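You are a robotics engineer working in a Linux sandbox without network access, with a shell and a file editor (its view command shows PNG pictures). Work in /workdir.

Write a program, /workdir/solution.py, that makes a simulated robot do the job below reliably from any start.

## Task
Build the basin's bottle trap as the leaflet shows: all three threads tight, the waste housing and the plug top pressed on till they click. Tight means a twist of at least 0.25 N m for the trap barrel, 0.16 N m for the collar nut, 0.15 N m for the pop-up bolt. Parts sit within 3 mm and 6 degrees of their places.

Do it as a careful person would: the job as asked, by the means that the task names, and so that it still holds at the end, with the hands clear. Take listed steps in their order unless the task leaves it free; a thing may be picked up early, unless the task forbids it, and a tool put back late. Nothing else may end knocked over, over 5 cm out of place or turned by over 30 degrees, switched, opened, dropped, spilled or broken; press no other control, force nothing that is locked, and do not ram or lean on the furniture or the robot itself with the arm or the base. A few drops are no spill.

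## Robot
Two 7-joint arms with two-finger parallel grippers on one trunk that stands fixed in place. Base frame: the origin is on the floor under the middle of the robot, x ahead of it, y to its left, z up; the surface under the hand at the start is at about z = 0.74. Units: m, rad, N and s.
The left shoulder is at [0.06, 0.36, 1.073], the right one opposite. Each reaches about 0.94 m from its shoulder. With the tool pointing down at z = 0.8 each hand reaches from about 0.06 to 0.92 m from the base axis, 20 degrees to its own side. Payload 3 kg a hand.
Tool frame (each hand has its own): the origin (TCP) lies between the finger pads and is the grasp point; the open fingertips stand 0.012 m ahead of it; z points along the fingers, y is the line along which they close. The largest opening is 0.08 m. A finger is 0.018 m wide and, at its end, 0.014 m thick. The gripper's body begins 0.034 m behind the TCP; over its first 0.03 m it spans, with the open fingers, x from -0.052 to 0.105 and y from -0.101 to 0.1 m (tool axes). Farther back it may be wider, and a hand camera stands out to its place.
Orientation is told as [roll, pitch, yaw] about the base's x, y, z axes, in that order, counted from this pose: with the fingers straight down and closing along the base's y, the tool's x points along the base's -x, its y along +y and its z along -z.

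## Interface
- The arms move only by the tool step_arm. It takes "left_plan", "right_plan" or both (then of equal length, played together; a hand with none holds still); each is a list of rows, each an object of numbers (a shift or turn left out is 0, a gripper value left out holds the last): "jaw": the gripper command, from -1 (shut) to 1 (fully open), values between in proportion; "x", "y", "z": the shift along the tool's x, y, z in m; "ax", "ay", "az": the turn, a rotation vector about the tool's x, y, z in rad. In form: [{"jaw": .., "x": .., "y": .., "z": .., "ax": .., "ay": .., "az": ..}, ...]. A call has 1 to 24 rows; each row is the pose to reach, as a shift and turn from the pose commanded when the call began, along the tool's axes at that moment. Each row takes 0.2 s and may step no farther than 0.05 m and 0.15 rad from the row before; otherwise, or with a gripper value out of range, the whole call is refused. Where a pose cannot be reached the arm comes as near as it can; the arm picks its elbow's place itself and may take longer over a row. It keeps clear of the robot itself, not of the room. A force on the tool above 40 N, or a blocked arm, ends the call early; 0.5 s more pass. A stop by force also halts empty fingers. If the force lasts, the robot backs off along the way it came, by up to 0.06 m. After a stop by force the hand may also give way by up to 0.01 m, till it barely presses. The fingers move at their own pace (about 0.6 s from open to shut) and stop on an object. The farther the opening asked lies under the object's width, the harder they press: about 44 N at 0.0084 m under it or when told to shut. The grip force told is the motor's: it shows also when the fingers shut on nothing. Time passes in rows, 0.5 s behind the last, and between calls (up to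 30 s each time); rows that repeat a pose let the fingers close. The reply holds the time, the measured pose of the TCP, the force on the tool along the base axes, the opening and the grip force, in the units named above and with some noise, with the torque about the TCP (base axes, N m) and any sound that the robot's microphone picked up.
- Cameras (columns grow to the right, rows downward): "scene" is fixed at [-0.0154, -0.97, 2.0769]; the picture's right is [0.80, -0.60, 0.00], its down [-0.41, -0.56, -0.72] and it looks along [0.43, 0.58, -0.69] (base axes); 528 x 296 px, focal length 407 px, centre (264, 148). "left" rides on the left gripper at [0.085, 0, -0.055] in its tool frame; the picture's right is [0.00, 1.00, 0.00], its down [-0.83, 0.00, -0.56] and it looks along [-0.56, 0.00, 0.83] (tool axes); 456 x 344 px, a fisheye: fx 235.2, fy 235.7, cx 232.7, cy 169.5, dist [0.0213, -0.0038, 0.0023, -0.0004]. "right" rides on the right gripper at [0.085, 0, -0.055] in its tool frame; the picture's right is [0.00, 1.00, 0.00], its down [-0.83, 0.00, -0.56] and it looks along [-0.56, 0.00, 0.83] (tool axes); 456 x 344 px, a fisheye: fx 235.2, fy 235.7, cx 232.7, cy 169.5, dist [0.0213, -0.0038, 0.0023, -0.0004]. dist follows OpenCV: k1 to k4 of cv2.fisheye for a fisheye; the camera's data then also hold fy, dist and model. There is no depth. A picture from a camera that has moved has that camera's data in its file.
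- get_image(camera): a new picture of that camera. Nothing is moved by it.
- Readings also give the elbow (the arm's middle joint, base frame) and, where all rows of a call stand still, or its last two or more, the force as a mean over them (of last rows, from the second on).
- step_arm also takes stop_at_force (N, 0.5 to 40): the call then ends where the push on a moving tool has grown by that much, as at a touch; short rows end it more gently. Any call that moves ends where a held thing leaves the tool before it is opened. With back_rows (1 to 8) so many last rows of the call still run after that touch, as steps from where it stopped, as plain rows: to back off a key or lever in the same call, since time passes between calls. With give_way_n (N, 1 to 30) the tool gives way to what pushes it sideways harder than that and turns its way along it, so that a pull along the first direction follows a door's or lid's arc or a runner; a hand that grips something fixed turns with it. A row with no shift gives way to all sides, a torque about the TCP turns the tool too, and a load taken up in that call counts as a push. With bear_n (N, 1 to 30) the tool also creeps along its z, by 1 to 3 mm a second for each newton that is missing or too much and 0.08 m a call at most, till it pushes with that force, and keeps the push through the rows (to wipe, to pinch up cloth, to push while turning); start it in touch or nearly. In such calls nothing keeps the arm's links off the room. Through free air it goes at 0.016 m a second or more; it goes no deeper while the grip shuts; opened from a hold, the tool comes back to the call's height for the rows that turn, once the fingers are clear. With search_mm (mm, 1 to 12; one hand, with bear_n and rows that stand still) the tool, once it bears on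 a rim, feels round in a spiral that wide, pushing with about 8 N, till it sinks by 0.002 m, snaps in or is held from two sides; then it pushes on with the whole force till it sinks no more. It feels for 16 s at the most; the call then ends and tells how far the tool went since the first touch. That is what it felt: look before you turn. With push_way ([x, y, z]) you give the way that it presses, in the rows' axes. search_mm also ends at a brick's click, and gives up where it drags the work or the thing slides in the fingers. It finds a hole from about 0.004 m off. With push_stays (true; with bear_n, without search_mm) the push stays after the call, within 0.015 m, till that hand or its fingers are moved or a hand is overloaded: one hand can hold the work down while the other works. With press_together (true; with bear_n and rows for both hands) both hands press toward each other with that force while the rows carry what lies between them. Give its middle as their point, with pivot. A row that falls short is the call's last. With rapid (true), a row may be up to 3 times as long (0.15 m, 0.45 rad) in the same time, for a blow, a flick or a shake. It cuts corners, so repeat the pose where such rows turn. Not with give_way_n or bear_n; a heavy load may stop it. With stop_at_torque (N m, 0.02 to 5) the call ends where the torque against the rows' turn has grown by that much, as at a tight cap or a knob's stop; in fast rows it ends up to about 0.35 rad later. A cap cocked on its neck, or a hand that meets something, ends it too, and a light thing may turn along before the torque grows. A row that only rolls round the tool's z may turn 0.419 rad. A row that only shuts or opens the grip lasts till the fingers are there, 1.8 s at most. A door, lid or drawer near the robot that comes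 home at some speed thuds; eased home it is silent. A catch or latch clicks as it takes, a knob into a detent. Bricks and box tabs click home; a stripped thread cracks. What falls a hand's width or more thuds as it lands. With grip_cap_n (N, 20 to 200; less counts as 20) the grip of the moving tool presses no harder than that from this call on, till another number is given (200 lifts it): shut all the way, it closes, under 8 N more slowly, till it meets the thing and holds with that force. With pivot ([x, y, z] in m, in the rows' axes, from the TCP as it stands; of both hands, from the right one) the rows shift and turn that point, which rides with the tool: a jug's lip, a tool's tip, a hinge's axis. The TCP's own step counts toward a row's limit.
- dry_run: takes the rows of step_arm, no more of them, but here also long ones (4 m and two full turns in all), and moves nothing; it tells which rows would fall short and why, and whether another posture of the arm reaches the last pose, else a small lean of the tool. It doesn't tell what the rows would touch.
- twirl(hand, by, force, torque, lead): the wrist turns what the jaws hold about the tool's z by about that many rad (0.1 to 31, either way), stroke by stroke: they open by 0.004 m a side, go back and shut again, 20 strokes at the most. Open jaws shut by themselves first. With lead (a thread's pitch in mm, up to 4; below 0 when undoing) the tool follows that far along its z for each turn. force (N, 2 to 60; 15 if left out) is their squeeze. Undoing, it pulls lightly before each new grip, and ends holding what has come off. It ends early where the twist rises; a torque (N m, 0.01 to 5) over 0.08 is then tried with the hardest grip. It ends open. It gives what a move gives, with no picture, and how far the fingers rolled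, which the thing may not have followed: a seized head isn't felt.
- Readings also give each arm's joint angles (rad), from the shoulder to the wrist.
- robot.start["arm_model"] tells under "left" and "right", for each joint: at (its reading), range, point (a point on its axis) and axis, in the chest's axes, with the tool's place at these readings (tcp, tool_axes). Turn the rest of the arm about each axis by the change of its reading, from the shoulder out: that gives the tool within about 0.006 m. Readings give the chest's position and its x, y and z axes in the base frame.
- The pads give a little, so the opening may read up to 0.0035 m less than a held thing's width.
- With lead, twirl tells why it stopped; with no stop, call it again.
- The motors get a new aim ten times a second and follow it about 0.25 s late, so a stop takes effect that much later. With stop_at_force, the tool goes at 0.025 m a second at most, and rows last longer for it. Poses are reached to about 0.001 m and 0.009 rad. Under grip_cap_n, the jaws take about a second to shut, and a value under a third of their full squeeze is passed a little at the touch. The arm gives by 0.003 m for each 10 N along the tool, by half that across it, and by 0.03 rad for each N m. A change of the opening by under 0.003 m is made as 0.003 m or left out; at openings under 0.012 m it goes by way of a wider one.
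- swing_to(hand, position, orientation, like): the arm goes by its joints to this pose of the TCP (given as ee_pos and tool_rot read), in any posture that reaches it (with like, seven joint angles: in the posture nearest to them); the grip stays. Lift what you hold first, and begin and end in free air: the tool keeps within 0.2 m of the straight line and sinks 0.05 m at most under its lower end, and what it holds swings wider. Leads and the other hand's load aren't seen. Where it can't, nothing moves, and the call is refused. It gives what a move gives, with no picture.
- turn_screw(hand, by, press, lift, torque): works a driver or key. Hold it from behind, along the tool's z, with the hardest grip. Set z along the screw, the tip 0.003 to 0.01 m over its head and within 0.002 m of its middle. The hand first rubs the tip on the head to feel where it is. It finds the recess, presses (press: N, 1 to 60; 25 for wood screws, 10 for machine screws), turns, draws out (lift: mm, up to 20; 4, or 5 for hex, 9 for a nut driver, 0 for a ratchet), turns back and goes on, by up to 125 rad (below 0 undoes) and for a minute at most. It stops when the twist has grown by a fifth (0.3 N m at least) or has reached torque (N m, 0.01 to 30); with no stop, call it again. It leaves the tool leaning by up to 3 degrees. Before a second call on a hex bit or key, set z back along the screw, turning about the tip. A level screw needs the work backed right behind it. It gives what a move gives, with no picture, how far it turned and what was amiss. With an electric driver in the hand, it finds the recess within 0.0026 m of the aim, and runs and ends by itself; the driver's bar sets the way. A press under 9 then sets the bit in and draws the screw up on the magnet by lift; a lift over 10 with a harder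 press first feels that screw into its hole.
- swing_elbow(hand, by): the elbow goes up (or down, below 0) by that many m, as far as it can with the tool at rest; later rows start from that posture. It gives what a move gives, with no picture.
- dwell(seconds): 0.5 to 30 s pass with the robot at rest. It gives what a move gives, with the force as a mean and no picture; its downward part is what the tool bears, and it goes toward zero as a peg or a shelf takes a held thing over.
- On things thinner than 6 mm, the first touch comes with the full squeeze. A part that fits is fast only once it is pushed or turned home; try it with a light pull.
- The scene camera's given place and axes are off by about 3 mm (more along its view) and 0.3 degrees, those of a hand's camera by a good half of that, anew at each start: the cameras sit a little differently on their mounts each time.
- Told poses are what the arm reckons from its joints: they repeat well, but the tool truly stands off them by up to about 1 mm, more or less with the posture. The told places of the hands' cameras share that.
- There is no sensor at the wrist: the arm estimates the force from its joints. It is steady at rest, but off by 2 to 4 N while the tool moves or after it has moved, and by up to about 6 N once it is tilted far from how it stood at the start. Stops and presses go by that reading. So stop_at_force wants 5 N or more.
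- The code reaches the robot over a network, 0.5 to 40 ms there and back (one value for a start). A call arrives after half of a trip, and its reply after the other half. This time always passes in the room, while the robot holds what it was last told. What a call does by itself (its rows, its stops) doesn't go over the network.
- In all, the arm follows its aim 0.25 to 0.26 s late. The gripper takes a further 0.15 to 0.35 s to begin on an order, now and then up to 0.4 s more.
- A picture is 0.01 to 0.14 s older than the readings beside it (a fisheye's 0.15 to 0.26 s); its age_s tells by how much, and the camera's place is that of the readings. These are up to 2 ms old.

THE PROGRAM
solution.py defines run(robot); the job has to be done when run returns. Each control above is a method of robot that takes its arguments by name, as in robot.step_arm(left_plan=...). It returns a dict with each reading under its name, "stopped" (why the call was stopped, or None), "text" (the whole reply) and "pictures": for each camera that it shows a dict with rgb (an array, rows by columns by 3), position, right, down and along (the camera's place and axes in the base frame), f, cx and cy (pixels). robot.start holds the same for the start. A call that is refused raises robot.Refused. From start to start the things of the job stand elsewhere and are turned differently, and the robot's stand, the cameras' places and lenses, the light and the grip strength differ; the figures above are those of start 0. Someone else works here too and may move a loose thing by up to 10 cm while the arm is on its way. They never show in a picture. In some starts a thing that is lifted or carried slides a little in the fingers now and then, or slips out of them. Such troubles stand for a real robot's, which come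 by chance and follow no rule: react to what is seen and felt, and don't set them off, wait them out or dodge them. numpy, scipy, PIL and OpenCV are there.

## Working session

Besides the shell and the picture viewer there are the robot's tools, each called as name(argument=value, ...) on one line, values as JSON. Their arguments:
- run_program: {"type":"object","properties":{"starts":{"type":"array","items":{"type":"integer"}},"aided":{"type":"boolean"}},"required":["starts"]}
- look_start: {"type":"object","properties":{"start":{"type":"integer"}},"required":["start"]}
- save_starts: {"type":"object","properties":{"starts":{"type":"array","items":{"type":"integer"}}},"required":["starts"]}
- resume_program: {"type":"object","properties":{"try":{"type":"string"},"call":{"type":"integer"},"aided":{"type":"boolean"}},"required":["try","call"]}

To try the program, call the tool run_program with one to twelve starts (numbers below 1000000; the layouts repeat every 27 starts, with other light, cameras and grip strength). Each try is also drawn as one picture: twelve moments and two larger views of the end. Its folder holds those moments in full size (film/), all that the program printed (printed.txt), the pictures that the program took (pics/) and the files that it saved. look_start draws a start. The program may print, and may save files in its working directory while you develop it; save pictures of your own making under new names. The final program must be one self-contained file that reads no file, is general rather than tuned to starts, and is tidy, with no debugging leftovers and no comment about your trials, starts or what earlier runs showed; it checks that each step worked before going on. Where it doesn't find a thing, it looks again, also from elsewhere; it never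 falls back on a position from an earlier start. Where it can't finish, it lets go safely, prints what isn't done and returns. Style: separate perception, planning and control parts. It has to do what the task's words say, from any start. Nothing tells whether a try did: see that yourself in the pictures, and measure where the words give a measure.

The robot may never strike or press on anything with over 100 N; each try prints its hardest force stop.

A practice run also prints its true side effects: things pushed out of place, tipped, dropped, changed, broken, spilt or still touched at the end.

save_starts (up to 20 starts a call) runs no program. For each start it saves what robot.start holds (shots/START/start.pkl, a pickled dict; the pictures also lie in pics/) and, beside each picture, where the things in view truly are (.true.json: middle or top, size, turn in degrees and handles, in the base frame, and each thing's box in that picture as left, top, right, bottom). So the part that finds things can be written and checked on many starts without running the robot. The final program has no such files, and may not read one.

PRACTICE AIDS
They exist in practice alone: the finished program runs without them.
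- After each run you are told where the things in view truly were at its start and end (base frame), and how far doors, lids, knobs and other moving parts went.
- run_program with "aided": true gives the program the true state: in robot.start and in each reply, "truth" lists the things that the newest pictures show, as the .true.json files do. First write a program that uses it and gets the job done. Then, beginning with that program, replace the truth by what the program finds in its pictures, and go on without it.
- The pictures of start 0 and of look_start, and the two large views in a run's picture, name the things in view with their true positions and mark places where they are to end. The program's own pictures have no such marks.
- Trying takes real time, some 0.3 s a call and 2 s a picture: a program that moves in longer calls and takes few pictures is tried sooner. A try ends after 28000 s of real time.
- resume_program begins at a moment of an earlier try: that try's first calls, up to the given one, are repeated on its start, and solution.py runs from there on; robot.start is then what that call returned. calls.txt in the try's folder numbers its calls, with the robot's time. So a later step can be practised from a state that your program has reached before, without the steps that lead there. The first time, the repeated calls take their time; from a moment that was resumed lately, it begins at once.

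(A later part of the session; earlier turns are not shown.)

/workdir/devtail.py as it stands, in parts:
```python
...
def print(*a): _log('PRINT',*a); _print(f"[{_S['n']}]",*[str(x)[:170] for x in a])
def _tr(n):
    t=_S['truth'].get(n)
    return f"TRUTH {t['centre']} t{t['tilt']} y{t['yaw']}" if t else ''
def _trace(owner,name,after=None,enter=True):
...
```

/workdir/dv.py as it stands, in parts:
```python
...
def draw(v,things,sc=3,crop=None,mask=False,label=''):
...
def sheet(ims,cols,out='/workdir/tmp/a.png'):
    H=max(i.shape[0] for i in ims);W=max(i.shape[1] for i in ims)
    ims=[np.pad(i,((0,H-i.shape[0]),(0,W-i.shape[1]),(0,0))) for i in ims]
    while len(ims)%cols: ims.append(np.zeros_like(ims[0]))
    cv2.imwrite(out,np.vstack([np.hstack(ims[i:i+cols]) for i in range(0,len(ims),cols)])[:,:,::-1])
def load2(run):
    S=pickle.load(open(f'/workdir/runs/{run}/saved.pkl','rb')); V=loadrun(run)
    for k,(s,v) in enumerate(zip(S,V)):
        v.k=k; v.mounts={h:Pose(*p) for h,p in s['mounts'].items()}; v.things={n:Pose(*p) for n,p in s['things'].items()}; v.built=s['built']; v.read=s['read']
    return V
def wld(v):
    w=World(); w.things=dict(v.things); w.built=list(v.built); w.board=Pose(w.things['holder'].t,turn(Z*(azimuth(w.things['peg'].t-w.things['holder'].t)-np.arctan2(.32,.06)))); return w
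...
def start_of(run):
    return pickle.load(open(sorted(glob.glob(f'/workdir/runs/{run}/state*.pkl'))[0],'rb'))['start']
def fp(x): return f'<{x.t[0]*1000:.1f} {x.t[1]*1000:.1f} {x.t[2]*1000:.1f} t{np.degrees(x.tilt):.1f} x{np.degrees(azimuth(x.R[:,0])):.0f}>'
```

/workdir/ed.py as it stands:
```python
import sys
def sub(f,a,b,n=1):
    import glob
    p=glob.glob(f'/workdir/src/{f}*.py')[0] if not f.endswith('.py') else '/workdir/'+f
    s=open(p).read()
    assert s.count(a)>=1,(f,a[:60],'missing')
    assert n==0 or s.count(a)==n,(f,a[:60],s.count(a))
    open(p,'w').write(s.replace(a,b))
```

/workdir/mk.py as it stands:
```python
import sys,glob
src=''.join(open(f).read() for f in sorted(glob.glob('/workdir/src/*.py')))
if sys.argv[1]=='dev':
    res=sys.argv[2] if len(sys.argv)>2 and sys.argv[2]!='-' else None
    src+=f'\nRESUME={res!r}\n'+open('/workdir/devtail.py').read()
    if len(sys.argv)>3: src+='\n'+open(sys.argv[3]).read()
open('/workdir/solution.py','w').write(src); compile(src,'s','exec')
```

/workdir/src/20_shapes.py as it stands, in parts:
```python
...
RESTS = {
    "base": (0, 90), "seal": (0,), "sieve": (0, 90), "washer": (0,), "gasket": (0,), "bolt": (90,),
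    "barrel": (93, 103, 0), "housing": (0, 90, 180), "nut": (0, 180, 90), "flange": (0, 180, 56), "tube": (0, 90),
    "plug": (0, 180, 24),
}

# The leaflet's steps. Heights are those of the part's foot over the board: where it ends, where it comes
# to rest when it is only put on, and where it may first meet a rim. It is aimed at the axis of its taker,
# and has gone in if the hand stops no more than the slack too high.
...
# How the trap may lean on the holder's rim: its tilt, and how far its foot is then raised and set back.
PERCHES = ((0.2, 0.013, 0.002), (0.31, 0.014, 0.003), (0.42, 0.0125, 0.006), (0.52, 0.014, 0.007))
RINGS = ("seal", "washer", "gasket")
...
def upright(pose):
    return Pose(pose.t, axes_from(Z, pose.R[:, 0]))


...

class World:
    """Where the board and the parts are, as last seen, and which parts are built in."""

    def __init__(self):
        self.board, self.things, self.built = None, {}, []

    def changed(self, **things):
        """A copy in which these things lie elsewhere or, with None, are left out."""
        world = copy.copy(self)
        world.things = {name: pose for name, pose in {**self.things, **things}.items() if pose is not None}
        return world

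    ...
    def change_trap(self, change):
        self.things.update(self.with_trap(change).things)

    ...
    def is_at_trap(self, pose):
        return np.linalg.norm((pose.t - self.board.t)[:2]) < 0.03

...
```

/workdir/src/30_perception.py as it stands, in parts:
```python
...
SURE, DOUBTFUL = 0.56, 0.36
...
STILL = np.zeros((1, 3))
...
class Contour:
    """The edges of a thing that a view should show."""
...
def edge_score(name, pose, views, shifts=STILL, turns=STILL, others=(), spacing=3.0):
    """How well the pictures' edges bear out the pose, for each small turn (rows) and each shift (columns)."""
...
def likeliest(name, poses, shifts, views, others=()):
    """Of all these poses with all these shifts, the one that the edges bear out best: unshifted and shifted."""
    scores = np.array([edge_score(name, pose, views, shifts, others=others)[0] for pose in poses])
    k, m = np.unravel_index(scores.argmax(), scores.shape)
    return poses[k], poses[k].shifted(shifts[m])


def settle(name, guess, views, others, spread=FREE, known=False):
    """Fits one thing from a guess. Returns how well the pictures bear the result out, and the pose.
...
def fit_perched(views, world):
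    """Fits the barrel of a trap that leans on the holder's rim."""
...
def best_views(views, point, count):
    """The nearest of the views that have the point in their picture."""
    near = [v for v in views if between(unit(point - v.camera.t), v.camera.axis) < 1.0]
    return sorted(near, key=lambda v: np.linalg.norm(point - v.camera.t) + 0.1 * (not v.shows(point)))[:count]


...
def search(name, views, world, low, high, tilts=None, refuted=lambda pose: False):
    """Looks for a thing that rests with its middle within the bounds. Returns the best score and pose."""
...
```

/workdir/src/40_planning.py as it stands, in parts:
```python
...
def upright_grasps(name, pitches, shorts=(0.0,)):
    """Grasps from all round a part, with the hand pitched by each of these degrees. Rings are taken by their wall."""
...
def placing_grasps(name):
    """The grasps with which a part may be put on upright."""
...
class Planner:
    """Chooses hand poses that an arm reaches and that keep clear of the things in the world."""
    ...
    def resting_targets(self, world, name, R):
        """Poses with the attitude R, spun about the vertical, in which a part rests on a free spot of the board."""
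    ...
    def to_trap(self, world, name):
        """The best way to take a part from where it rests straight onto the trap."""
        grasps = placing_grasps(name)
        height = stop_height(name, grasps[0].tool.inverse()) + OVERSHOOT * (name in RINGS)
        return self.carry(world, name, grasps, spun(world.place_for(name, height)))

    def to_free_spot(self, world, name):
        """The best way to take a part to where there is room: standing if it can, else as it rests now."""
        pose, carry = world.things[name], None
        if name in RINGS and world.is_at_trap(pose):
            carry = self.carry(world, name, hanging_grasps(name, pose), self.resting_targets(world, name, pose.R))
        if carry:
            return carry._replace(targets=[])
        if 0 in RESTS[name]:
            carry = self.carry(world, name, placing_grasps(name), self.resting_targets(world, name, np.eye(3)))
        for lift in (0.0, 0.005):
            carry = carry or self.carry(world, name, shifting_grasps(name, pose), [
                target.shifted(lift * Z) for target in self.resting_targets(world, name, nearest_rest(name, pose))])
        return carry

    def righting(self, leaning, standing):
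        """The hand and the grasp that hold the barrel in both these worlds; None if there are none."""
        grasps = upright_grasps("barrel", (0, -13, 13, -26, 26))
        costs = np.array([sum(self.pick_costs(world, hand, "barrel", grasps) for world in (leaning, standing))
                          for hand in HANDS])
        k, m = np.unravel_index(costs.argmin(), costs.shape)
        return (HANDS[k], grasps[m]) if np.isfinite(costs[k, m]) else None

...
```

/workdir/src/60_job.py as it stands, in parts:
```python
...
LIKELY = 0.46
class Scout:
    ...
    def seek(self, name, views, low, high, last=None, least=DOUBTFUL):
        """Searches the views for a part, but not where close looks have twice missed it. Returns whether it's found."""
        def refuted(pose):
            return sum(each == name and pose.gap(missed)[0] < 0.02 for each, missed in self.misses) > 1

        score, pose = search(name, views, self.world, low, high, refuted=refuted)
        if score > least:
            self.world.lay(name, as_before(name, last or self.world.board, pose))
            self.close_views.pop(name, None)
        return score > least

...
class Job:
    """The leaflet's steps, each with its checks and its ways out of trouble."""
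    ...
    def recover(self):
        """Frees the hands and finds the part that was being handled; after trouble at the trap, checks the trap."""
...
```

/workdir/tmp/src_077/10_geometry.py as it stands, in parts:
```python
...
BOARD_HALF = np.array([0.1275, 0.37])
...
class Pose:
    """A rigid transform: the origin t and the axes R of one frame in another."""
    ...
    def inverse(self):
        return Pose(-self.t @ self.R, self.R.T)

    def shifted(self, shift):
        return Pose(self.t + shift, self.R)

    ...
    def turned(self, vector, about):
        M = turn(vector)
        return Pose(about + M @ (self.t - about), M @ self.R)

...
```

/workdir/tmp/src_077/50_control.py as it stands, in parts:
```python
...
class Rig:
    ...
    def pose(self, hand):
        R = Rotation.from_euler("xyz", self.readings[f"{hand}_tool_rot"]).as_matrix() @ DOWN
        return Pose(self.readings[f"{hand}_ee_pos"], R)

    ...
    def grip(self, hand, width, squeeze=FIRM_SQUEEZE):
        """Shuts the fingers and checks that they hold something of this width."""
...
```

```bash
cd /workdir && cat > tmp/p2.py <<'E'
exec(open('/workdir/dv.py').read())
import time
V=load2('078_start557')
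print(V[34].raw.get('seal'), V[-1].raw.get('seal'))
ims=[]
for ks in ((34,35),(36,37,38,39,40,41),(42,43,44,45,46,47),(48,49),(62,63)):
    vs=[V[k] for k in ks]; w=wld(vs[0]); w.things.pop('seal',None)
    lo,hi=(np.array([0.6368,-0.1135]),np.array([0.8968,0.1465])) if len(ks)==2 else (w.board.t[:2]-BOARD_HALF-0.1,w.board.t[:2]+BOARD_HALF+0.1)
    t=time.time(); s,p=search('seal',vs,w,lo,hi,(35,60)); print(ks,round(s,2),p and fp(p),round(time.time()-t,1))
    v=best_views(vs,np.array([0.772,0.018,0.768]),1)[0]
    ims.append(draw(v,{'seal':p} if p else {},3,(np.array([0.772,0.018,0.768]),55)))
ims+=[draw(V[k],{},3,(np.array([0.772,0.018,0.768]),55)) for k in (30,31,32,33)]
sheet(ims,5)
E
python tmp/p2.py
```

```text
{'name': 'base seal', 'centre': [0.772, 0.018, 0.768], 'size': [0.058, 0.058, 0.005], 'yaw': -138.0, 'tilt': 40, 'foot_top_z': [0.74, 0.797]} {'name': 'base seal', 'centre': [0.772, 0.018, 0.768], 'size': [0.058, 0.058, 0.005], 'yaw': -138.0, 'tilt': 40, 'foot_top_z': [0.74, 0.797]}
(34, 35) 0.77 <772.4 15.6 765.4 t40.7 x74> 0.7
(36, 37, 38, 39, 40, 41) 0.75 <772.0 16.5 766.1 t41.4 x105> 1.7
(42, 43, 44, 45, 46, 47) 0.73 <772.3 16.1 765.4 t41.2 x105> 1.8
(48, 49) 0.77 <772.7 15.8 765.5 t40.9 x106> 1.6
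(62, 63) 0.77 <773.3 16.1 765.2 t40.8 x121> 1.0
```

View /workdir/tmp/a.png

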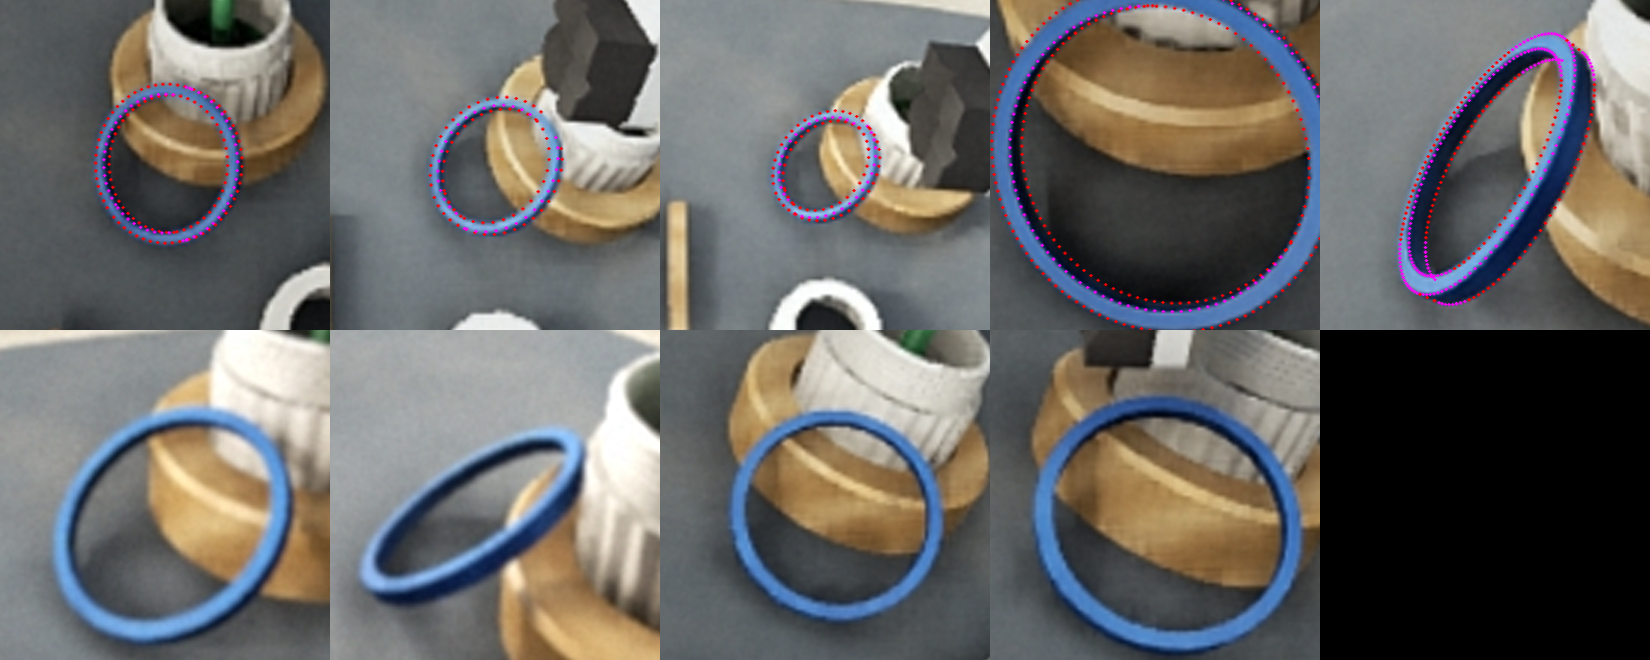

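```bash
cd /workdir && sed -n '/^def shifting_grasps/,/^def inverted_grasps/p' src/40_planning.py; grep -n "hanging_grasps\|is_at_trap" src/*.py | cut -c1-170; ls runs/078_start557/*.pkl
```

```text
def shifting_grasps(name, pose):
    """Other grasps for a part that rests in this pose; they only serve to take it to where there is room."""
    shape, grasps = SHAPES[name], []
    if is_upside_down(name, pose):
        return inverted_grasps(name)
    if pose.tilt < 0.7:
        grasps = upright_grasps(name, (-22, 22, -32, 32, -42, 42, -52, 52))
        higher = {"housing": 0.01, "tube": 0.01, "nut": 0.004}.get(name)
        return grasps + [g._replace(tool=g.tool.shifted(higher * Z), cost=g.cost + 0.5) for g in grasps if higher]
    if name == "barrel":
        for spin, pitch in product((np.pi / 2, -np.pi / 2), np.radians([90, 75, 105, -90, -75, -105])):
            grasps.append(grasp_at(0.005 * Z, spin, pitch, 0.058, 0.005, cost=3.0))
        for spin, pitch in product(SPINS, np.radians([90, 70, -90, -70])):
            grasp = grasp_at(0.052 * Z, spin, pitch, 0.033, 0.005, cost=2.5)
            grasps.append(grasp._replace(tool=shape.lathes[1].frame @ grasp.tool))
        return grasps + upright_grasps(name, np.outer((1, -1), (65, 78, 90, 103)).ravel(), (0, 0.0035))
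    if name == "bolt":
        across = Pose(shape.middle, axes_from(-X, Z) @ turn(np.pi * X))
        for spin, pitch in product((np.pi / 2, -np.pi / 2), np.radians([0, -15, 15, -30, 30, -45, 45])):
            lowest = -0.009 + PAD_HALF * (abs(np.cos(pitch)) + abs(np.sin(pitch)))
            grasp = grasp_at(lowest * Z, spin, pitch, shape.height, 0.005, cost=2.0)
            grasps.append(grasp._replace(tool=across @ grasp.tool))
    places = [(shape.height * share, 2 * shape.radius, 0.0) for share in (0.35, 0.5, 0.65)]
    if name == "bolt":
        places += [(0.013, 0.022, 1.5), (0.047, 0.022, 1.5), (0.0, 0.008, 3.0), (0.06, 0.008, 3.0)]
        places += [(-0.0025, 0.008, 4.0), (0.0625, 0.008, 4.0)]
    spins = np.radians([roll + side for roll in (0, 12, -12, 24, -24) for side in (0, 180)])
    pitches = np.radians([side * pitch for pitch in (90, 77, 103, 64, 116, 51, 129) for side in (-1, 1)])
    for (height, width, cost), spin, pitch, short in product(places, spins, pitches, (0, 0.004, 0.0075)):
        grasps.append(grasp_at(height * Z, spin, pitch, width, 0.0045 - short / 5, short, cost + 200 * short))
    return grasps


def hanging_grasps(name, pose):
    """Grasps by the high side of a ring that hangs askew on a rim, with the fingertips over that rim."""
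    shape, width, uphill, grasps = SHAPES[name], HOLDS[name][0], axes_from(pose.axis, Z)[:, 0], []
    wall = pose(shape.middle) + (shape.radius - width / 2) * uphill
    tips = (BOARD_Z + STEPS[name].entry + 0.0015, wall[2] - 0.006, wall[2] - 0.0035)
    for side, pitch, tip in product((-np.pi / 2, np.pi / 2), np.radians([0, -8, 8, -16, 16]), tips):
        height = max(tip, tips[0]) + PAD_HALF * (np.cos(pitch) + abs(np.sin(pitch)))
        grasp = grasp_at([*wall[:2], height], azimuth(uphill) + side, pitch, width, 0.0052, cost=7 * abs(pitch))
        grasps.append(grasp._replace(tool=pose.inverse() @ grasp.tool))
    return grasps


def inverted_grasps(name):
src/20_shapes.py:232:    def is_at_trap(self, pose):
src/40_planning.py:223:def hanging_grasps(name, pose):
src/40_planning.py:358:        rise = max(STEPS[name].entry + BOARD_Z - targets[0].t[2], 0) if world.is_at_trap(targets[0]) else 0
src/40_planning.py:449:        if name in RINGS and world.is_at_trap(pose):
src/40_planning.py:450:            carry = self.carry(world, name, hanging_grasps(name, pose), self.resting_targets(world, name, pose.R))
src/40_planning.py:605:        lying = [name for name in world.loose() if not world.is_at_trap(world.things[name])]
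src/60_job.py:213:        if self.world.is_at_trap(before):
src/60_job.py:253:        if not last or world.is_at_trap(last):
src/60_job.py:335:            if last and world.is_at_trap(last) and not world.is_at_trap(world.things[name]):
src/60_job.py:375:                if stray != name and world.is_at_trap(world.things[stray]):
src/60_job.py:377:            if not (world.is_put_on(name) or world.is_at_trap(world.things[name]) and self.sits_after_all(name)):
src/60_job.py:445:        from_trap, steps = self.world.is_at_trap(self.world.things[name]), len(self.done)
src/60_job.py:477:        if self.world.is_at_trap(rested):
src/60_job.py:500:        if self.world.is_at_trap(part):
runs/078_start557/saved.pkl
runs/078_start557/state103.pkl
runs/078_start557/state130.pkl
runs/078_start557/state49.pkl
runs/078_start557/state70.pkl
```

```bash
cd /workdir && python - <<'E'
import sys; sys.path.insert(0,'/workdir')
from ed import sub
sub('20','''PERCHES = ((0.2, 0.013, 0.002), (0.31, 0.014, 0.003), (0.42, 0.0125, 0.006), (0.52, 0.014, 0.007))''',
'''PERCHES = ((0.2, 0.013, 0.002), (0.31, 0.014, 0.003), (0.42, 0.0125, 0.006), (0.53, 0.014, 0.008),
           (0.65, 0.017, 0.01), (0.77, 0.02, 0.012), (0.89, 0.022, 0.015))''')
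sub('20','''class World:
''','''def is_propped(name, pose):
    """Whether a ring leans steeply against something, so that it would give way to a shallow grip."""
    return name in RINGS and pose.tilt > 0.45


class World:
''')
sub('20','''
# The leaflet's steps.''','''# The tilts in degrees at which a ring is sought that may have fallen against something.
PROPS = (35, 60)

# The leaflet's steps.''')
sub('40','''def inverted_grasps(name):''','''def straddling_grasps(name):
    """Grasps of a ring's wall in which the fingertips reach past its foot."""
    grasps = upright_grasps(name, (0, -10, 10, -21, 21, -32, 32))
    return [grasp._replace(tool=grasp.tool.shifted(-0.004 * Z)) for grasp in grasps]


def inverted_grasps(name):''')
sub('40','''        if 0 in RESTS[name]:
            carry = self.carry(world, name, placing_grasps(name), self.resting_targets(world, name, np.eye(3)))
''','''        if 0 in RESTS[name]:
            spots = self.resting_targets(world, name, np.eye(3))
            if is_propped(name, pose):
                carry = self.carry(world, name, straddling_grasps(name), [spot.shifted(0.005 * Z) for spot in spots])
            carry = carry or self.carry(world, name, placing_grasps(name), spots)
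''')
sub('40','''        """The best way to take a part from where it rests straight onto the trap."""
        grasps = placing_grasps(name)
''','''        """The best way to take a part from where it rests straight onto the trap; None if there is none."""
        if is_propped(name, world.things[name]) and not world.is_at_trap(world.things[name]):
            return None
        grasps = placing_grasps(name)
''')
sub('40','''upright_grasps("barrel", (0, -13, 13, -26, 26))''','''upright_grasps("barrel", (0, -13, 13, -26, 26, -38, 38))''')
sub('60','''        score, pose = search(name, views, self.world, low, high, refuted=refuted)
''','''        score, pose = search(name, views, self.world, low, high, refuted=refuted)
        if score <= least and name in RINGS:
            least, (score, pose) = SURE, search(name, views, self.world, low, high, PROPS, refuted)
''')
E
sed -n '/^RESTS/,/^Step =/p' src/20_shapes.py
cat > tmp/p3.py <<'E'
exec(open('/workdir/dv.py').read())
import time
ims=[]
for run,ks in (('547',(46,47,48)),('552',(65,66,67)),('558',(52,53,54)),('558',(60,61,62)),('558',(68,69,70)),('553',(50,51,52))):
    V=load2('078_start'+run); vs=[V[k] for k in ks]; w=wld(vs[-1]); t=time.time()
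    s,p=fit_perched(vs,w); tr=vs[-1].raw.get('barrel'); print(run,round(s,2),fp(p),tr and (tr['centre'],tr['tilt'],tr['yaw']),round(time.time()-t,1))
    ims+=[draw(v,{'barrel':p},2,(p(0.04*Z),65)) for v in vs]
    if s>LIKELY:
        pl=Planner(start_of('078_start'+run)); w.things['barrel']=seat=Pose(w.board.t+0.047*Z,upright(p).R); st=w.changed(); w.change_trap(lambda q:p@seat.inverse()@q)
        r=pl.righting(w,st); print('   ',r and (r[0],fp(r[1].tool),fp(p@r[1].tool)))
sheet(ims,6)
E
python tmp/p3.py
```

```text
RESTS = {
    "base": (0, 90), "seal": (0,), "sieve": (0, 90), "washer": (0,), "gasket": (0,), "bolt": (90,),
    "barrel": (93, 103, 0), "housing": (0, 90, 180), "nut": (0, 180, 90), "flange": (0, 180, 56), "tube": (0, 90),
    "plug": (0, 180, 24),
}
# The tilts in degrees at which a ring is sought that may have fallen against something.
PROPS = (35, 60)

# The leaflet's steps. Heights are those of the part's foot over the board: where it ends, where it comes
# to rest when it is only put on, and where it may first meet a rim. It is aimed at the axis of its taker,
# and has gone in if the hand stops no more than the slack too high.
Step = namedtuple("Step", "seat rest entry taker slack")
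547 0.65 <737.7 0.6 802.7 t38.1 x-102> ([0.751, -0.02, 0.833], 38, 3.0) 15.8
    ('right', '<0.0 0.0 72.5 t180.0 x45>', '<731.4 -43.7 859.7 t141.9 x-49>')
552 0.57 <743.9 64.3 801.1 t10.3 x-58> ([0.754, 0.044, 0.834], 10, -60.0) 15.0
    ('left', '<0.0 0.0 72.5 t180.0 x75>', '<749.3 52.5 872.4 t169.7 x17>')
558 0.6 <718.7 -38.3 796.4 t45.8 x26> ([0.705, -0.042, 0.836], 48, 27.0) 14.2
    ('left', '<0.0 0.0 72.5 t180.0 x-30>', '<669.7 -55.6 846.9 t134.2 x-15>')
558 0.61 <719.7 -38.9 797.3 t52.5 x-145> ([0.702, -0.044, 0.834], 52, 37.0) 14.3
    ('left', '<0.0 0.0 72.5 t180.0 x135>', '<666.9 -61.8 841.4 t127.5 x-29>')
558 0.63 <719.6 -41.0 797.0 t52.2 x-143> ([0.703, -0.047, 0.834], 53, 43.0) 15.1
    ('left', '<0.0 0.0 72.5 t180.0 x135>', '<668.8 -67.3 841.5 t127.8 x-26>')
553 0.66 <763.7 -23.2 797.6 t65.3 x32> ([0.802, -0.01, 0.797], 65, 19.0) 15.4
    None
```

View /workdir/tmp/a.png

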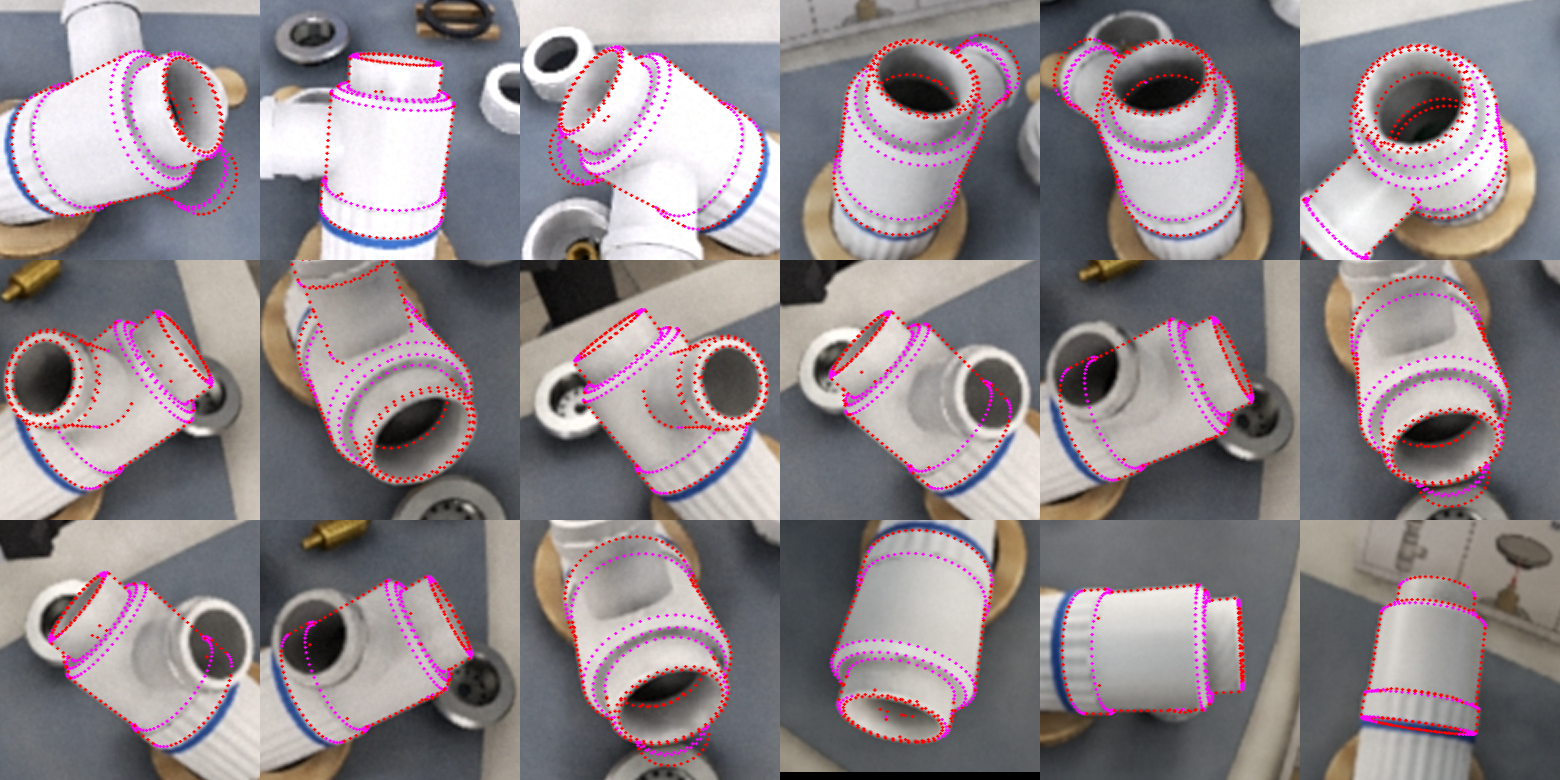

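```bash
cd /workdir && python - <<'E'
import sys; sys.path.insert(0,'/workdir')
from ed import sub
sub('30','''    poses = [body.turned(spin * body.axis, body.t) for spin in np.arange(0, 2 * np.pi, 0.05)]
    return settle("barrel", likeliest("barrel", poses, STILL, views)[1], views, (), known=True)
''','''    pose = max((body.turned(spin * body.axis, body.t) for spin in np.arange(0, 2 * np.pi, 0.05)),
               key=lambda pose: edge_score("barrel", pose, views)[0, 0] * edge_length("barrel", pose, views) ** 0.7)
    return settle("barrel", pose, views, (), known=True)
''')
sub('30','''        return score * sum(Contour(view, name, found[1]).weights.sum() for view in views) ** 0.3
''','''        return score * edge_length(name, found[1], views) ** 0.3
''')
sub('30','''def colour_factor(share):''','''def edge_length(name, pose, views):
    """How much of a thing's edges the views should show."""
    return sum(Contour(view, name, pose).weights.sum() for view in views)


def colour_factor(share):''')
sub('40','''upright_grasps("barrel", (0, -13, 13, -26, 26, -38, 38))''','''upright_grasps("barrel", (0, -13, 13, -26, 26, -38, 38, 52))''')
E
python tmp/p3.py; python tmp/p1.py | tail -8
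```

```text
547 0.62 <737.7 0.6 802.7 t38.0 x8> ([0.751, -0.02, 0.833], 38, 3.0) 17.1
    ('right', '<0.0 0.0 72.5 t180.0 x-75>', '<731.5 -43.6 859.8 t142.0 x-57>')
552 0.57 <743.9 64.3 801.1 t10.3 x-58> ([0.754, 0.044, 0.834], 10, -60.0) 16.7
    ('left', '<0.0 0.0 72.5 t180.0 x75>', '<749.3 52.5 872.4 t169.7 x17>')
558 0.6 <718.7 -38.3 796.4 t45.8 x26> ([0.705, -0.042, 0.836], 48, 27.0) 15.7
    ('left', '<0.0 0.0 72.5 t180.0 x-30>', '<669.7 -55.6 846.9 t134.2 x-15>')
558 0.57 <719.7 -38.9 797.4 t52.6 x37> ([0.702, -0.044, 0.834], 52, 37.0) 15.3
    ('left', '<0.0 0.0 72.5 t180.0 x-45>', '<666.8 -61.8 841.4 t127.4 x-27>')
558 0.58 <719.8 -41.0 797.3 t52.3 x40> ([0.703, -0.047, 0.834], 53, 43.0) 15.6
    ('left', '<0.0 0.0 72.5 t180.0 x-45>', '<668.8 -67.3 841.6 t127.7 x-24>')
553 0.66 <763.7 -23.2 797.6 t65.3 x32> ([0.802, -0.01, 0.797], 65, 19.0) 14.8
    None
(297, 300, 305) 0.6 <745.1 6.5 804.5 t24.1 x14> [-2.5  5.4 13.6] 15.4
(308, 311, 315) 0.65 <744.6 6.7 803.8 t24.6 x15> [-3.9  5.7 13.1] 15.8
(334, 338, 341) 0.58 <746.1 6.2 803.7 t25.5 x14> [-3.   5.6 13.2] 13.4
(371, 374, 378) 0.63 <746.5 6.0 803.7 t26.6 x18> [-3.2  6.1 13.7] 13.3
(443, 446, 449) 0.57 <747.7 4.8 801.2 t28.3 x15> [-3.5  5.6 11.8] 15.1
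(626, 629, 632) 0.64 <748.1 4.8 803.3 t32.6 x16> [-6.4  7.2 15.7] 16.5
(259, 263, 267) 0.25 <728.7 18.3 798.9 t39.5 x2> [17.2 -1.3 14.6] 18.6
(205, 210, 216) 0.42 <739.8 18.6 806.9 t5.6 x111> [ 1.9  2.5 12.1] 23.2
```

```bash
cd /workdir && python - <<'E'
import sys; sys.path.insert(0,'/workdir')
from ed import sub
sub('40','''(0, -13, 13, -26, 26, -38, 38, 52))''','''(0, -13, 13, -26, 26, -38, 38))''')
sub('60','''        if name == "barrel":
            score, pose = fit_perched''','''        if name == "barrel" and name in self.fastened:
            score, pose = fit_perched''')
E
ls runs/078_start558/*.pkl; cat > tmp/x_s.py <<'E'
_inst=Job.install
def _i2(self,name):
    if name=='barrel': raise KeyError('end')
    _inst(self,name)
Job.install=_i2
_rec=Job.recover; _rc=[0]
def _r2(self):
    _rc[0]+=1
    if _rc[0]>5: raise KeyError('end')
    _rec(self)
Job.recover=_r2
def EXTRA(job):
    job.hands.at_work.update(left=True,right=True); job.handled='seal'; job.scout.close_views.pop('seal',None); job.recover()
E
python mk.py dev /workdir/runs/078_start557/state130.pkl tmp/x_s.py
```

```text
runs/078_start558/saved.pkl
runs/078_start558/state106.pkl
runs/078_start558/state141.pkl
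runs/078_start558/state230.pkl
runs/078_start558/state49.pkl
runs/078_start558/state71.pkl
```

resume_program(try="078_start557", call=152, aided=true)

```text
start 557: the program ran to its end; ended at 336 s after 78 calls; force stops 0; side effects: none; picture: runs/079_start557/film.png
truly, at the start (base frame, m): hair sieve middle [0.846, 0.233, 0.777], turned 14.0 degrees; base seal middle [0.722, 0.105, 0.759], turned -90.0 degrees; dip tube middle [0.686, 0.308, 0.797], turned 119.0 degrees; tube washer middle [0.916, 0.206, 0.751], turned 164.0 degrees; waste gasket middle [0.722, -0.255, 0.76], turned -90.0 degrees; strainer flange middle [0.834, -0.268, 0.757], turned -84.0 degrees; trap barrel middle [0.764, 0.261, 0.772], turned 101.0 degrees; collar nut middle [0.685, 0.024, 0.758], turned -33.0 degrees; waste housing middle [0.871, -0.03, 0.769], turned 29.0 degrees; pop-up bolt middle [0.777, -0.41, 0.756], turned -122.0 degrees; plug top middle [0.698, -0.411, 0.755], turned 42.0 degrees
truly, at the end (base frame, m): hair sieve middle [0.791, -0.03, 0.781], turned -50.0 degrees; base seal middle [0.79, -0.03, 0.792], turned -178.0 degrees; dip tube middle [0.686, 0.308, 0.797], turned 119.0 degrees; waste gasket middle [0.722, -0.255, 0.76], turned -90.0 degrees; strainer flange middle [0.834, -0.268, 0.757], turned -84.0 degrees; trap barrel middle [0.764, 0.261, 0.773], turned 101.0 degrees; collar nut middle [0.685, 0.024, 0.758], turned -33.0 degrees; waste housing middle [0.699, 0.177, 0.769], turned 25.0 degrees; pop-up bolt middle [0.778, -0.41, 0.756], turned -116.0 degrees; plug top middle [0.698, -0.411, 0.755], turned 42.0 degrees; trap base middle [0.79, -0.03, 0.776], turned -94.0 degrees; grey draining board middle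 [0.79, -0.03, 0.755], turned -90.0 degrees; bottle trap leaflet middle [1.084, -0.098, 0.873], turned -80.0 degrees; green draining board middle [0.99, 0.034, 0.602], turned 180.0 degrees; face disc middle [0.682, -0.028, 0.43], turned 180.0 degrees
[161] While fitting the seal: stopped in row 11 (left hand): the held thing left the tool; the commanded pose is now the measured one
Traceback (most recent call last):
  File "solution.py", line 3059, in run
    if name not in job.done: job.attempt(lambda:job.build_up_to(name),f'fitting the {name}')
                             ~~~~~~~~~~~^^^^^^^^^^^^^^^^^^^^^^^^^^^^^^^^^^^^^^^^^^^^^^^^^^^^
  File "solution.py", line 2498, in attempt
    return action()
  File "solution.py", line 3059, in <lambda>
    if name not in job.done: job.attempt(lambda:job.build_up_to(name),f'fitting the {name}')
                                                ~~~~~~~~~~~~~~~^^^^^^
  File "solution.py", line 2488, in build_up_to
    self.install(name)
    ~~~~~~~~~~~~^^^^^^
  File "solution.py", line 3068, in _i2
    if name=='barrel': raise KeyError('end')
                       ^^^^^^^^^^^^^^^^^^^^^
KeyError: 'end'
```

```bash
cd /workdir && grep -vE "travel|_leave|swing" runs/079_start557/log.txt | cut -c1-210 | head -50; cat > tmp/x_b.py <<'E'
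for n in('fit_perched',): _trace(G,n,lambda a,r:_tr('barrel'),False)
_trace(Job,'take_off_rim'); _trace(Planner,'righting',None,False)
_inst=Job.install
def _i2(self,name):
    if name=='tube': raise KeyError('end')
    _inst(self,name)
Job.install=_i2
_rec=Job.recover; _rc=[0]
def _r2(self):
    _rc[0]+=1
    if _rc[0]>4: raise KeyError('end')
    _rec(self)
Job.recover=_r2
def EXTRA(job):
    job.hands.at_work.update(left=True,right=True); job.handled='barrel'
    try: job.recover()
    except Setback as s: print('first',s); job.recover()
E
python mk.py dev /workdir/runs/078_start558/state230.pkl tmp/x_b.py
```

```text
 130    235 recover
 130    235  relocate seal <768.6 18.2 762.0 t31.7 x-60>
 130    235   find seal <768.6 18.2 762.0 t31.7 x-60>
 130    235    look_at [0.7679, 0.0193, 0.778] 0.25
 139    243    search seal (v0 v1) . [0.6379, -0.1107] [0.8979, 0.1493] -> (0 None)  
 139    243    search seal (v0 v1) . [0.6379, -0.1107] [0.8979, 0.1493] (35 60) . -> (0.7619 <772.3 15.7 765.3 t40.8 x105>) mid[0.7722, 0.0173, 0.7671] TRUTH [0.772, 0.018, 0.768] t40 y-138.0 
 139    243 ===== seal real206 cpu2
 139    243 inspect seal
 139    243  look_at [0.7722, 0.0173, 0.7673] 0.16
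 145    250  refit seal <772.3 15.7 765.5 t40.8 x-87> (v2 v3) . -> (0.7949 <772.4 16.0 765.3 t40.5 x-87>) mid[0.7723, 0.0176, 0.7671] TRUTH [0.772, 0.018, 0.768] t40 y-138.0 
 145    250 to_trap . seal -> None  
 145    250 move_aside seal
 145    250  inspect seal
 145    250  to_free_spot . -> Carry(4.0 left G<-6.5 -26.4 10.9 t170.0 x165>w0.0036)  
 149    258  refit seal <772.4 16.0 765.4 t40.5 x-86> (v4) . -> (0.7632 <772.9 15.1 765.3 t39.8 x-86>) mid[0.7728, 0.0167, 0.7671] TRUTH [0.772, 0.018, 0.768] t40 y-138.0 
 152    260  refit seal <772.9 15.1 765.3 t39.8 x-86> (v4 v5) . -> (0.8074 <772.7 15.1 765.4 t40.4 x-86>) mid[0.7726, 0.0166, 0.7672] TRUTH [0.772, 0.018, 0.768] t40 y-138.0 
 152    260  take left seal G<-6.5 -26.4 10.9 t170.0 x165>w0.0036
 154    264   feel left <745.5 25.2 769.3 t149.1 x77> -> <744.7 25.3 768.3 t149.0 x77> at<744.7 25.3 768.3 t149.0 x77> F[1.0, -0.5, 2.1] 
 157    268   grip left 0.0036 20 -> None w0.004 f19.0 
 159    270  fit_held seal <-1.4 27.2 10.8 t170.0 x165> (v6) -> (0.7661 <-0.9 27.4 11.2 t171.0 x165>) d[0.0005, 0.0002, 0.0003] a0.017 mid[0.7727, 0.0171, 0.7963] TRUTH [0.772, 0.019, 0.797] t38 y-136.0 
 159    270  hold_as left <-0.9 27.4 11.2 t171.0 x165>
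 159    270  set_down left [96]
 161    273    STOPPED stopped in row 11 (left hand): the held thing left the tool; the commanded pose is now the measured one
 161    273 PRINT While fitting the seal: stopped in row 11 (left hand): the held thing left the tool; the commanded pose is now the measured one
 161    273 recover
 161    273  let_go left 0.023 0.04
 163    276  relocate seal <776.6 93.9 867.8 t19.2 x-63>
 163    276   find seal <776.6 93.9 867.8 t19.2 x-63>
 163    276    look_at [0.7765, 0.0947, 0.778] 0.25
 170    283    search seal (v7 v8) . [0.6465, -0.0353] [0.9065, 0.2247] -> (0.8036 <776.6 55.5 746.3 t0.3 x0>) mid[0.7767, 0.0555, 0.7487] TRUTH [0.776, 0.056, 0.75] t0 y-121.0 
 170    283 ===== seal real251 cpu5
 170    283 inspect seal
 170    283  look_at [0.7767, 0.0555, 0.7501] 0.16
 176    289  refit seal <776.7 55.5 747.7 t0.0 x0> (v9 v10) . -> (0.7618 <776.2 55.9 747.3 t0.0 x0>) mid[0.7762, 0.0559, 0.7497] TRUTH [0.776, 0.056, 0.75] t0 y-121.0 
 176    289 to_trap . seal -> Carry(1.6 left G<-26.4 6.5 14.9 t170.0 x75>w0.0036)  
 180    296 refit seal <776.2 55.9 747.7 t0.0 x0> (v11) . -> (0.7088 <776.8 55.8 747.7 t0.0 x-0>) mid[0.7768, 0.0558, 0.7501] TRUTH [0.776, 0.056, 0.75] t0 y-121.0 
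 183    298 refit seal <776.8 55.8 747.7 t0.0 x-0> (v11 v12) . -> (0.7184 <776.4 56.0 747.6 t0.0 x-0>) mid[0.7764, 0.056, 0.75] TRUTH [0.776, 0.056, 0.75] t0 y-121.0 
 183    298 take left seal G<-26.4 6.5 14.9 t170.0 x75>w0.0036
 186    304  feel left <750.0 62.6 762.5 t170.0 x75> -> <749.7 62.1 762.4 t170.2 x75> at<749.7 62.1 762.4 t170.2 x75> F[-0.9, -0.9, 0.2] 
 188    307  grip left 0.0036 20 -> None w0.0036 f18.7 
 190    308 fit_held seal <-2.1 27.2 14.7 t170.0 x75> (v13) -> (0.461 <-1.9 27.1 15.1 t171.3 x75>) d[0.0001, -0.0001, 0.0004] a0.023 mid[0.7764, 0.0568, 0.7807] TRUTH [0.776, 0.059, 0.782] t1 y-118.0 
 190    308 fit_slid seal <-2.1 27.2 14.7 t170.0 x75> (v13) -> (0.73 <-0.1 26.5 15.6 t170.2 x75>) d[0.002, -0.0007, 0.0009] a0.007 mid[0.7762, 0.0588, 0.7805] TRUTH [0.776, 0.059, 0.782] t1 y-118.0 
 190    308 hold_as left <-0.1 26.5 15.6 t170.2 x75>
 190    308 put_on left seal [24]
 197    318  fit_held seal <-0.1 26.5 15.6 t170.2 x75> (v15) -> (0.6938 <-0.1 26.3 15.6 t170.1 x75>) d[0.0, -0.0002, -0.0] a0.003 mid[0.7906, -0.0302, 0.8344] TRUTH [0.79, -0.03, 0.836] t0 y-178.0 
 197    318  hold_as left <-0.1 26.3 15.6 t170.1 x75>
 197    318  fit_slid seal <-0.1 26.5 15.6 t170.2 x75> (v15) -> (0.6924 <0.6 25.8 15.0 t170.4 x75>) d[0.0007, -0.0007, -0.0006] a0.005 mid[0.791, -0.0296, 0.8351] TRUTH [0.79, -0.03, 0.836] t0 y-178.0 
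 197    318  aim_at base (v14 v15) ((seal <790.6 -30.2 831.7 t0.3 x-106>) (seal <790.6 -30.2 832.0 t0.4 x-60>)) -> True <791.6 -30.2 747.2 t0.6 x-0>TRUTH [0.79, -0.03, 0.776] t0 y-94.0 
 197    318  lower left <781.8 -5.5 817.4 t170.1 x15> 0.002178 inf
 198    322    feel left <781.8 -5.5 822.5 t170.1 x15> -> <782.0 -5.0 822.6 t170.2 x15> at<782.0 -5.0 822.6 t170.2 x15> F[-0.2, 0.7, 0.2] 
```

resume_program(try="078_start558", call=256, aided=true)

```text
start 558: the program ran to its end; ended at 598 s after 96 calls; force stops 0; side effects: none; picture: runs/080_start558/film.png
truly, at the start (base frame, m): hair sieve middle [0.632, 0.028, 0.777], turned -145.0 degrees; base seal middle [0.672, 0.105, 0.759], turned -90.0 degrees; dip tube middle [0.827, 0.15, 0.797], turned 58.0 degrees; tube washer middle [0.74, 0.157, 0.751], turned -114.0 degrees; waste gasket middle [0.672, -0.255, 0.76], turned -90.0 degrees; strainer flange middle [0.63, -0.082, 0.757], turned -64.0 degrees; trap barrel middle [0.671, 0.295, 0.772], turned 149.0 degrees; collar nut middle [0.803, 0.061, 0.758], turned 60.0 degrees; waste housing middle [0.805, -0.12, 0.769], turned 146.0 degrees; pop-up bolt middle [0.735, -0.186, 0.759], turned 65.0 degrees; plug top middle [0.778, -0.356, 0.758], turned -100.0 degrees; trap base middle [0.74, -0.03, 0.776], turned -90.0 degrees; grey draining board middle [0.74, -0.03, 0.755], turned -90.0 degrees
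truly, at the end (base frame, m): base seal middle [0.741, -0.031, 0.792], turned 177.0 degrees; dip tube middle [0.827, 0.15, 0.797], turned 58.0 degrees; tube washer middle [0.74, 0.157, 0.751], turned -114.0 degrees; waste gasket middle [0.672, -0.255, 0.76], turned -90.0 degrees; strainer flange middle [0.63, -0.082, 0.757], turned -64.0 degrees; trap barrel middle [0.757, -0.025, 0.831], turned 20.0 degrees; collar nut middle [0.803, 0.061, 0.758], turned 60.0 degrees; waste housing middle [0.805, -0.12, 0.769], turned 146.0 degrees; pop-up bolt middle [0.731, -0.182, 0.759], turned 135.0 degrees; plug top middle [0.778, -0.356, 0.758], turned -100.0 degrees; trap base middle [0.741, -0.03, 0.776], turned 167.0 degrees; grey draining board middle [0.74, -0.03, 0.755], turned -90.0 degrees; bottle trap leaflet middle [0.994, -0.116, 0.873], turned -91.0 degrees; green draining board middle [0.94, 0.034, 0.602], turned 180.0 degrees
[318] The barrel is tight with a twist of 0.36 N m
Traceback (most recent call last):
  File "solution.py", line 3059, in run
    if name not in job.done: job.attempt(lambda:job.build_up_to(name),f'fitting the {name}')
                             ~~~~~~~~~~~^^^^^^^^^^^^^^^^^^^^^^^^^^^^^^^^^^^^^^^^^^^^^^^^^^^^
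  File "solution.py", line 2498, in attempt
    return action()
  File "solution.py", line 3059, in <lambda>
    if name not in job.done: job.attempt(lambda:job.build_up_to(name),f'fitting the {name}')
                                                ~~~~~~~~~~~~~~~^^^^^^
  File "solution.py", line 2488, in build_up_to
    self.install(name)
    ~~~~~~~~~~~~^^^^^^
  File "solution.py", line 3070, in _i2
    if name=='tube': raise KeyError('end')
                     ^^^^^^^^^^^^^^^^^^^^^
KeyError: 'end'
```

```bash
cd /workdir && python - <<'E'
import sys; sys.path.insert(0,'/workdir')
from ed import sub
sub('60','''        if score <= least and name in RINGS:
            least, (score, pose) = SURE, search(name, views, self.world, low, high, PROPS, refuted)
''','''        if score <= least and name in RINGS:
            score, pose = search(name, views, self.world, low, high, PROPS, refuted)
            least = SURE
''')
E
python mk.py final && python tmp/unused.py; awk 'length>120' src/*.py; diff tmp/solution_077.py solution.py; cp solution.py tmp/solution_081.py; rm -rf tmp/src_081; cp -r src tmp/src_081; grep -n "open(\|pickle\|truth" solution.py
```

```text
once: ['__call__', '__matmul__']
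attr never read: set()
edges {'stride', 'eye'}
hides {'eye'}
undefined: set()
318a319,320
> # The tilts in degrees at which a ring is sought that may have fallen against something.
> PROPS = (35, 60)
348a351,353
> # How the trap may lean on the holder's rim: its tilt, and how far its foot is then raised and set back.
> PERCHES = ((0.2, 0.013, 0.002), (0.31, 0.014, 0.003), (0.42, 0.0125, 0.006), (0.53, 0.014, 0.008),
>            (0.65, 0.017, 0.01), (0.77, 0.02, 0.012), (0.89, 0.022, 0.015))
389a395,399
> def is_propped(name, pose):
>     """Whether a ring leans steeply against something, so that it would give way to a shallow grip."""
>     return name in RINGS and pose.tilt > 0.45
> 
> 
758a769,773
> def edge_length(name, pose, views):
>     """How much of a thing's edges the views should show."""
>     return sum(Contour(view, name, pose).weights.sum() for view in views)
> 
> 
829c844
<         return score * sum(Contour(view, name, found[1]).weights.sum() for view in views) ** 0.3
---
>         return score * edge_length(name, found[1], views) ** 0.3
906a922,934
> def fit_perched(views, world):
>     """Fits the barrel of a trap that leans on the holder's rim."""
>     foot, shifts = world.board.t, lattice(0.0015 * np.eye(3), (2, 2, 2))
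>     seat = Pose(foot + STEPS["barrel"].seat * Z, upright(world.things["barrel"]).R)
>     poses = [seat.turned(tilt * heading(spin), foot).shifted(rise * Z - back * heading(spin - np.pi / 2))
>              for (tilt, rise, back), spin in product(PERCHES, np.arange(0, 2 * np.pi, 0.1))]
>     body = sharpen("barrel", likeliest("barrel", poses, shifts, views)[1], views, (), 0.001, 0.03)
>     body = settle("barrel", body, views, ())[1]
>     pose = max((body.turned(spin * body.axis, body.t) for spin in np.arange(0, 2 * np.pi, 0.05)),
>                key=lambda pose: edge_score("barrel", pose, views)[0, 0] * edge_length("barrel", pose, views) ** 0.7)
>     return settle("barrel", pose, views, (), known=True)
> 
> 
1287a1316,1321
> def straddling_grasps(name):
>     """Grasps of a ring's wall in which the fingertips reach past its foot."""
>     grasps = upright_grasps(name, (0, -10, 10, -21, 21, -32, 32))
>     return [grasp._replace(tool=grasp.tool.shifted(-0.004 * Z)) for grasp in grasps]
> 
> 
1494c1528,1530
<         """The best way to take a part from where it rests straight onto the trap."""
---
>         """The best way to take a part from where it rests straight onto the trap; None if there is none."""
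>         if is_propped(name, world.things[name]) and not world.is_at_trap(world.things[name]):
>             return None
1507c1543,1546
<             carry = self.carry(world, name, placing_grasps(name), self.resting_targets(world, name, np.eye(3)))
---
>             spots = self.resting_targets(world, name, np.eye(3))
>             if is_propped(name, pose):
>                 carry = self.carry(world, name, straddling_grasps(name), [spot.shifted(0.005 * Z) for spot in spots])
>             carry = carry or self.carry(world, name, placing_grasps(name), spots)
1512a1552,1559
>     def righting(self, leaning, standing):
>         """The hand and the grasp that hold the barrel in both these worlds; None if there are none."""
>         grasps = upright_grasps("barrel", (0, -13, 13, -26, 26, -38, 38))
>         costs = np.array([sum(self.pick_costs(world, hand, "barrel", grasps) for world in (leaning, standing))
>                           for hand in HANDS])
>         k, m = np.unravel_index(costs.argmin(), costs.shape)
>         return (HANDS[k], grasps[m]) if np.isfinite(costs[k, m]) else None
> 
2225a2273,2275
>         if score <= least and name in RINGS:
>             score, pose = search(name, views, self.world, low, high, PROPS, refuted)
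>             least = SURE
2817c2867,2872
<         lean = fit_lean(self.scout.look_at_trap(name, 3), world)
---
>         views = self.scout.look_at_trap(name, 3)
>         if name == "barrel" and name in self.fastened:
>             score, pose = fit_perched(views, world)
>             if score > LIKELY and pose.tilt > 0.15:
>                 return self.take_off_rim(pose)
>         lean = fit_lean(views, world)
2830a2886,2908
> 
>     def take_off_rim(self, leaning):
>         """Takes a trap that leans on the holder's rim by its barrel, which has this pose, and sets it back in."""
>         rig, hands, world = self.rig, self.hands, self.world
>         world.things["barrel"] = seat = Pose(world.board.t + STEPS["barrel"].seat * Z, upright(leaning).R)
>         standing = world.changed()
>         try:
>             world.change_trap(lambda pose: leaning @ seat.inverse() @ pose)
>             plan = self.planner.righting(world, standing)
>             if plan is None:
>                 raise Setback("no hand can take the leaning trap")
>             hand, grasp = plan
>             hands.travel(hand, (leaning @ grasp.tool).backed(HOVER), grasp.opening, world.built)
>             self.scout.aim_at("barrel", [rig.look(hand)])
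>             try:
>                 hands.close_in(hand, world.things["barrel"] @ grasp.tool, grasp)
>                 rig.feel(hand, rig.pose(hand).shifted(0.007 * Z))
>                 rig.feel(hand, (seat @ grasp.tool).shifted((STEPS["base"].entry + 0.006) * Z))
>                 hands.lower(hand, seat @ grasp.tool, STEPS["base"].entry, STEPS["base"].slack)
>             finally:
>                 hands.let_go(hand, grasp.opening)
>         finally:
>             world.things.update(standing.things)
```

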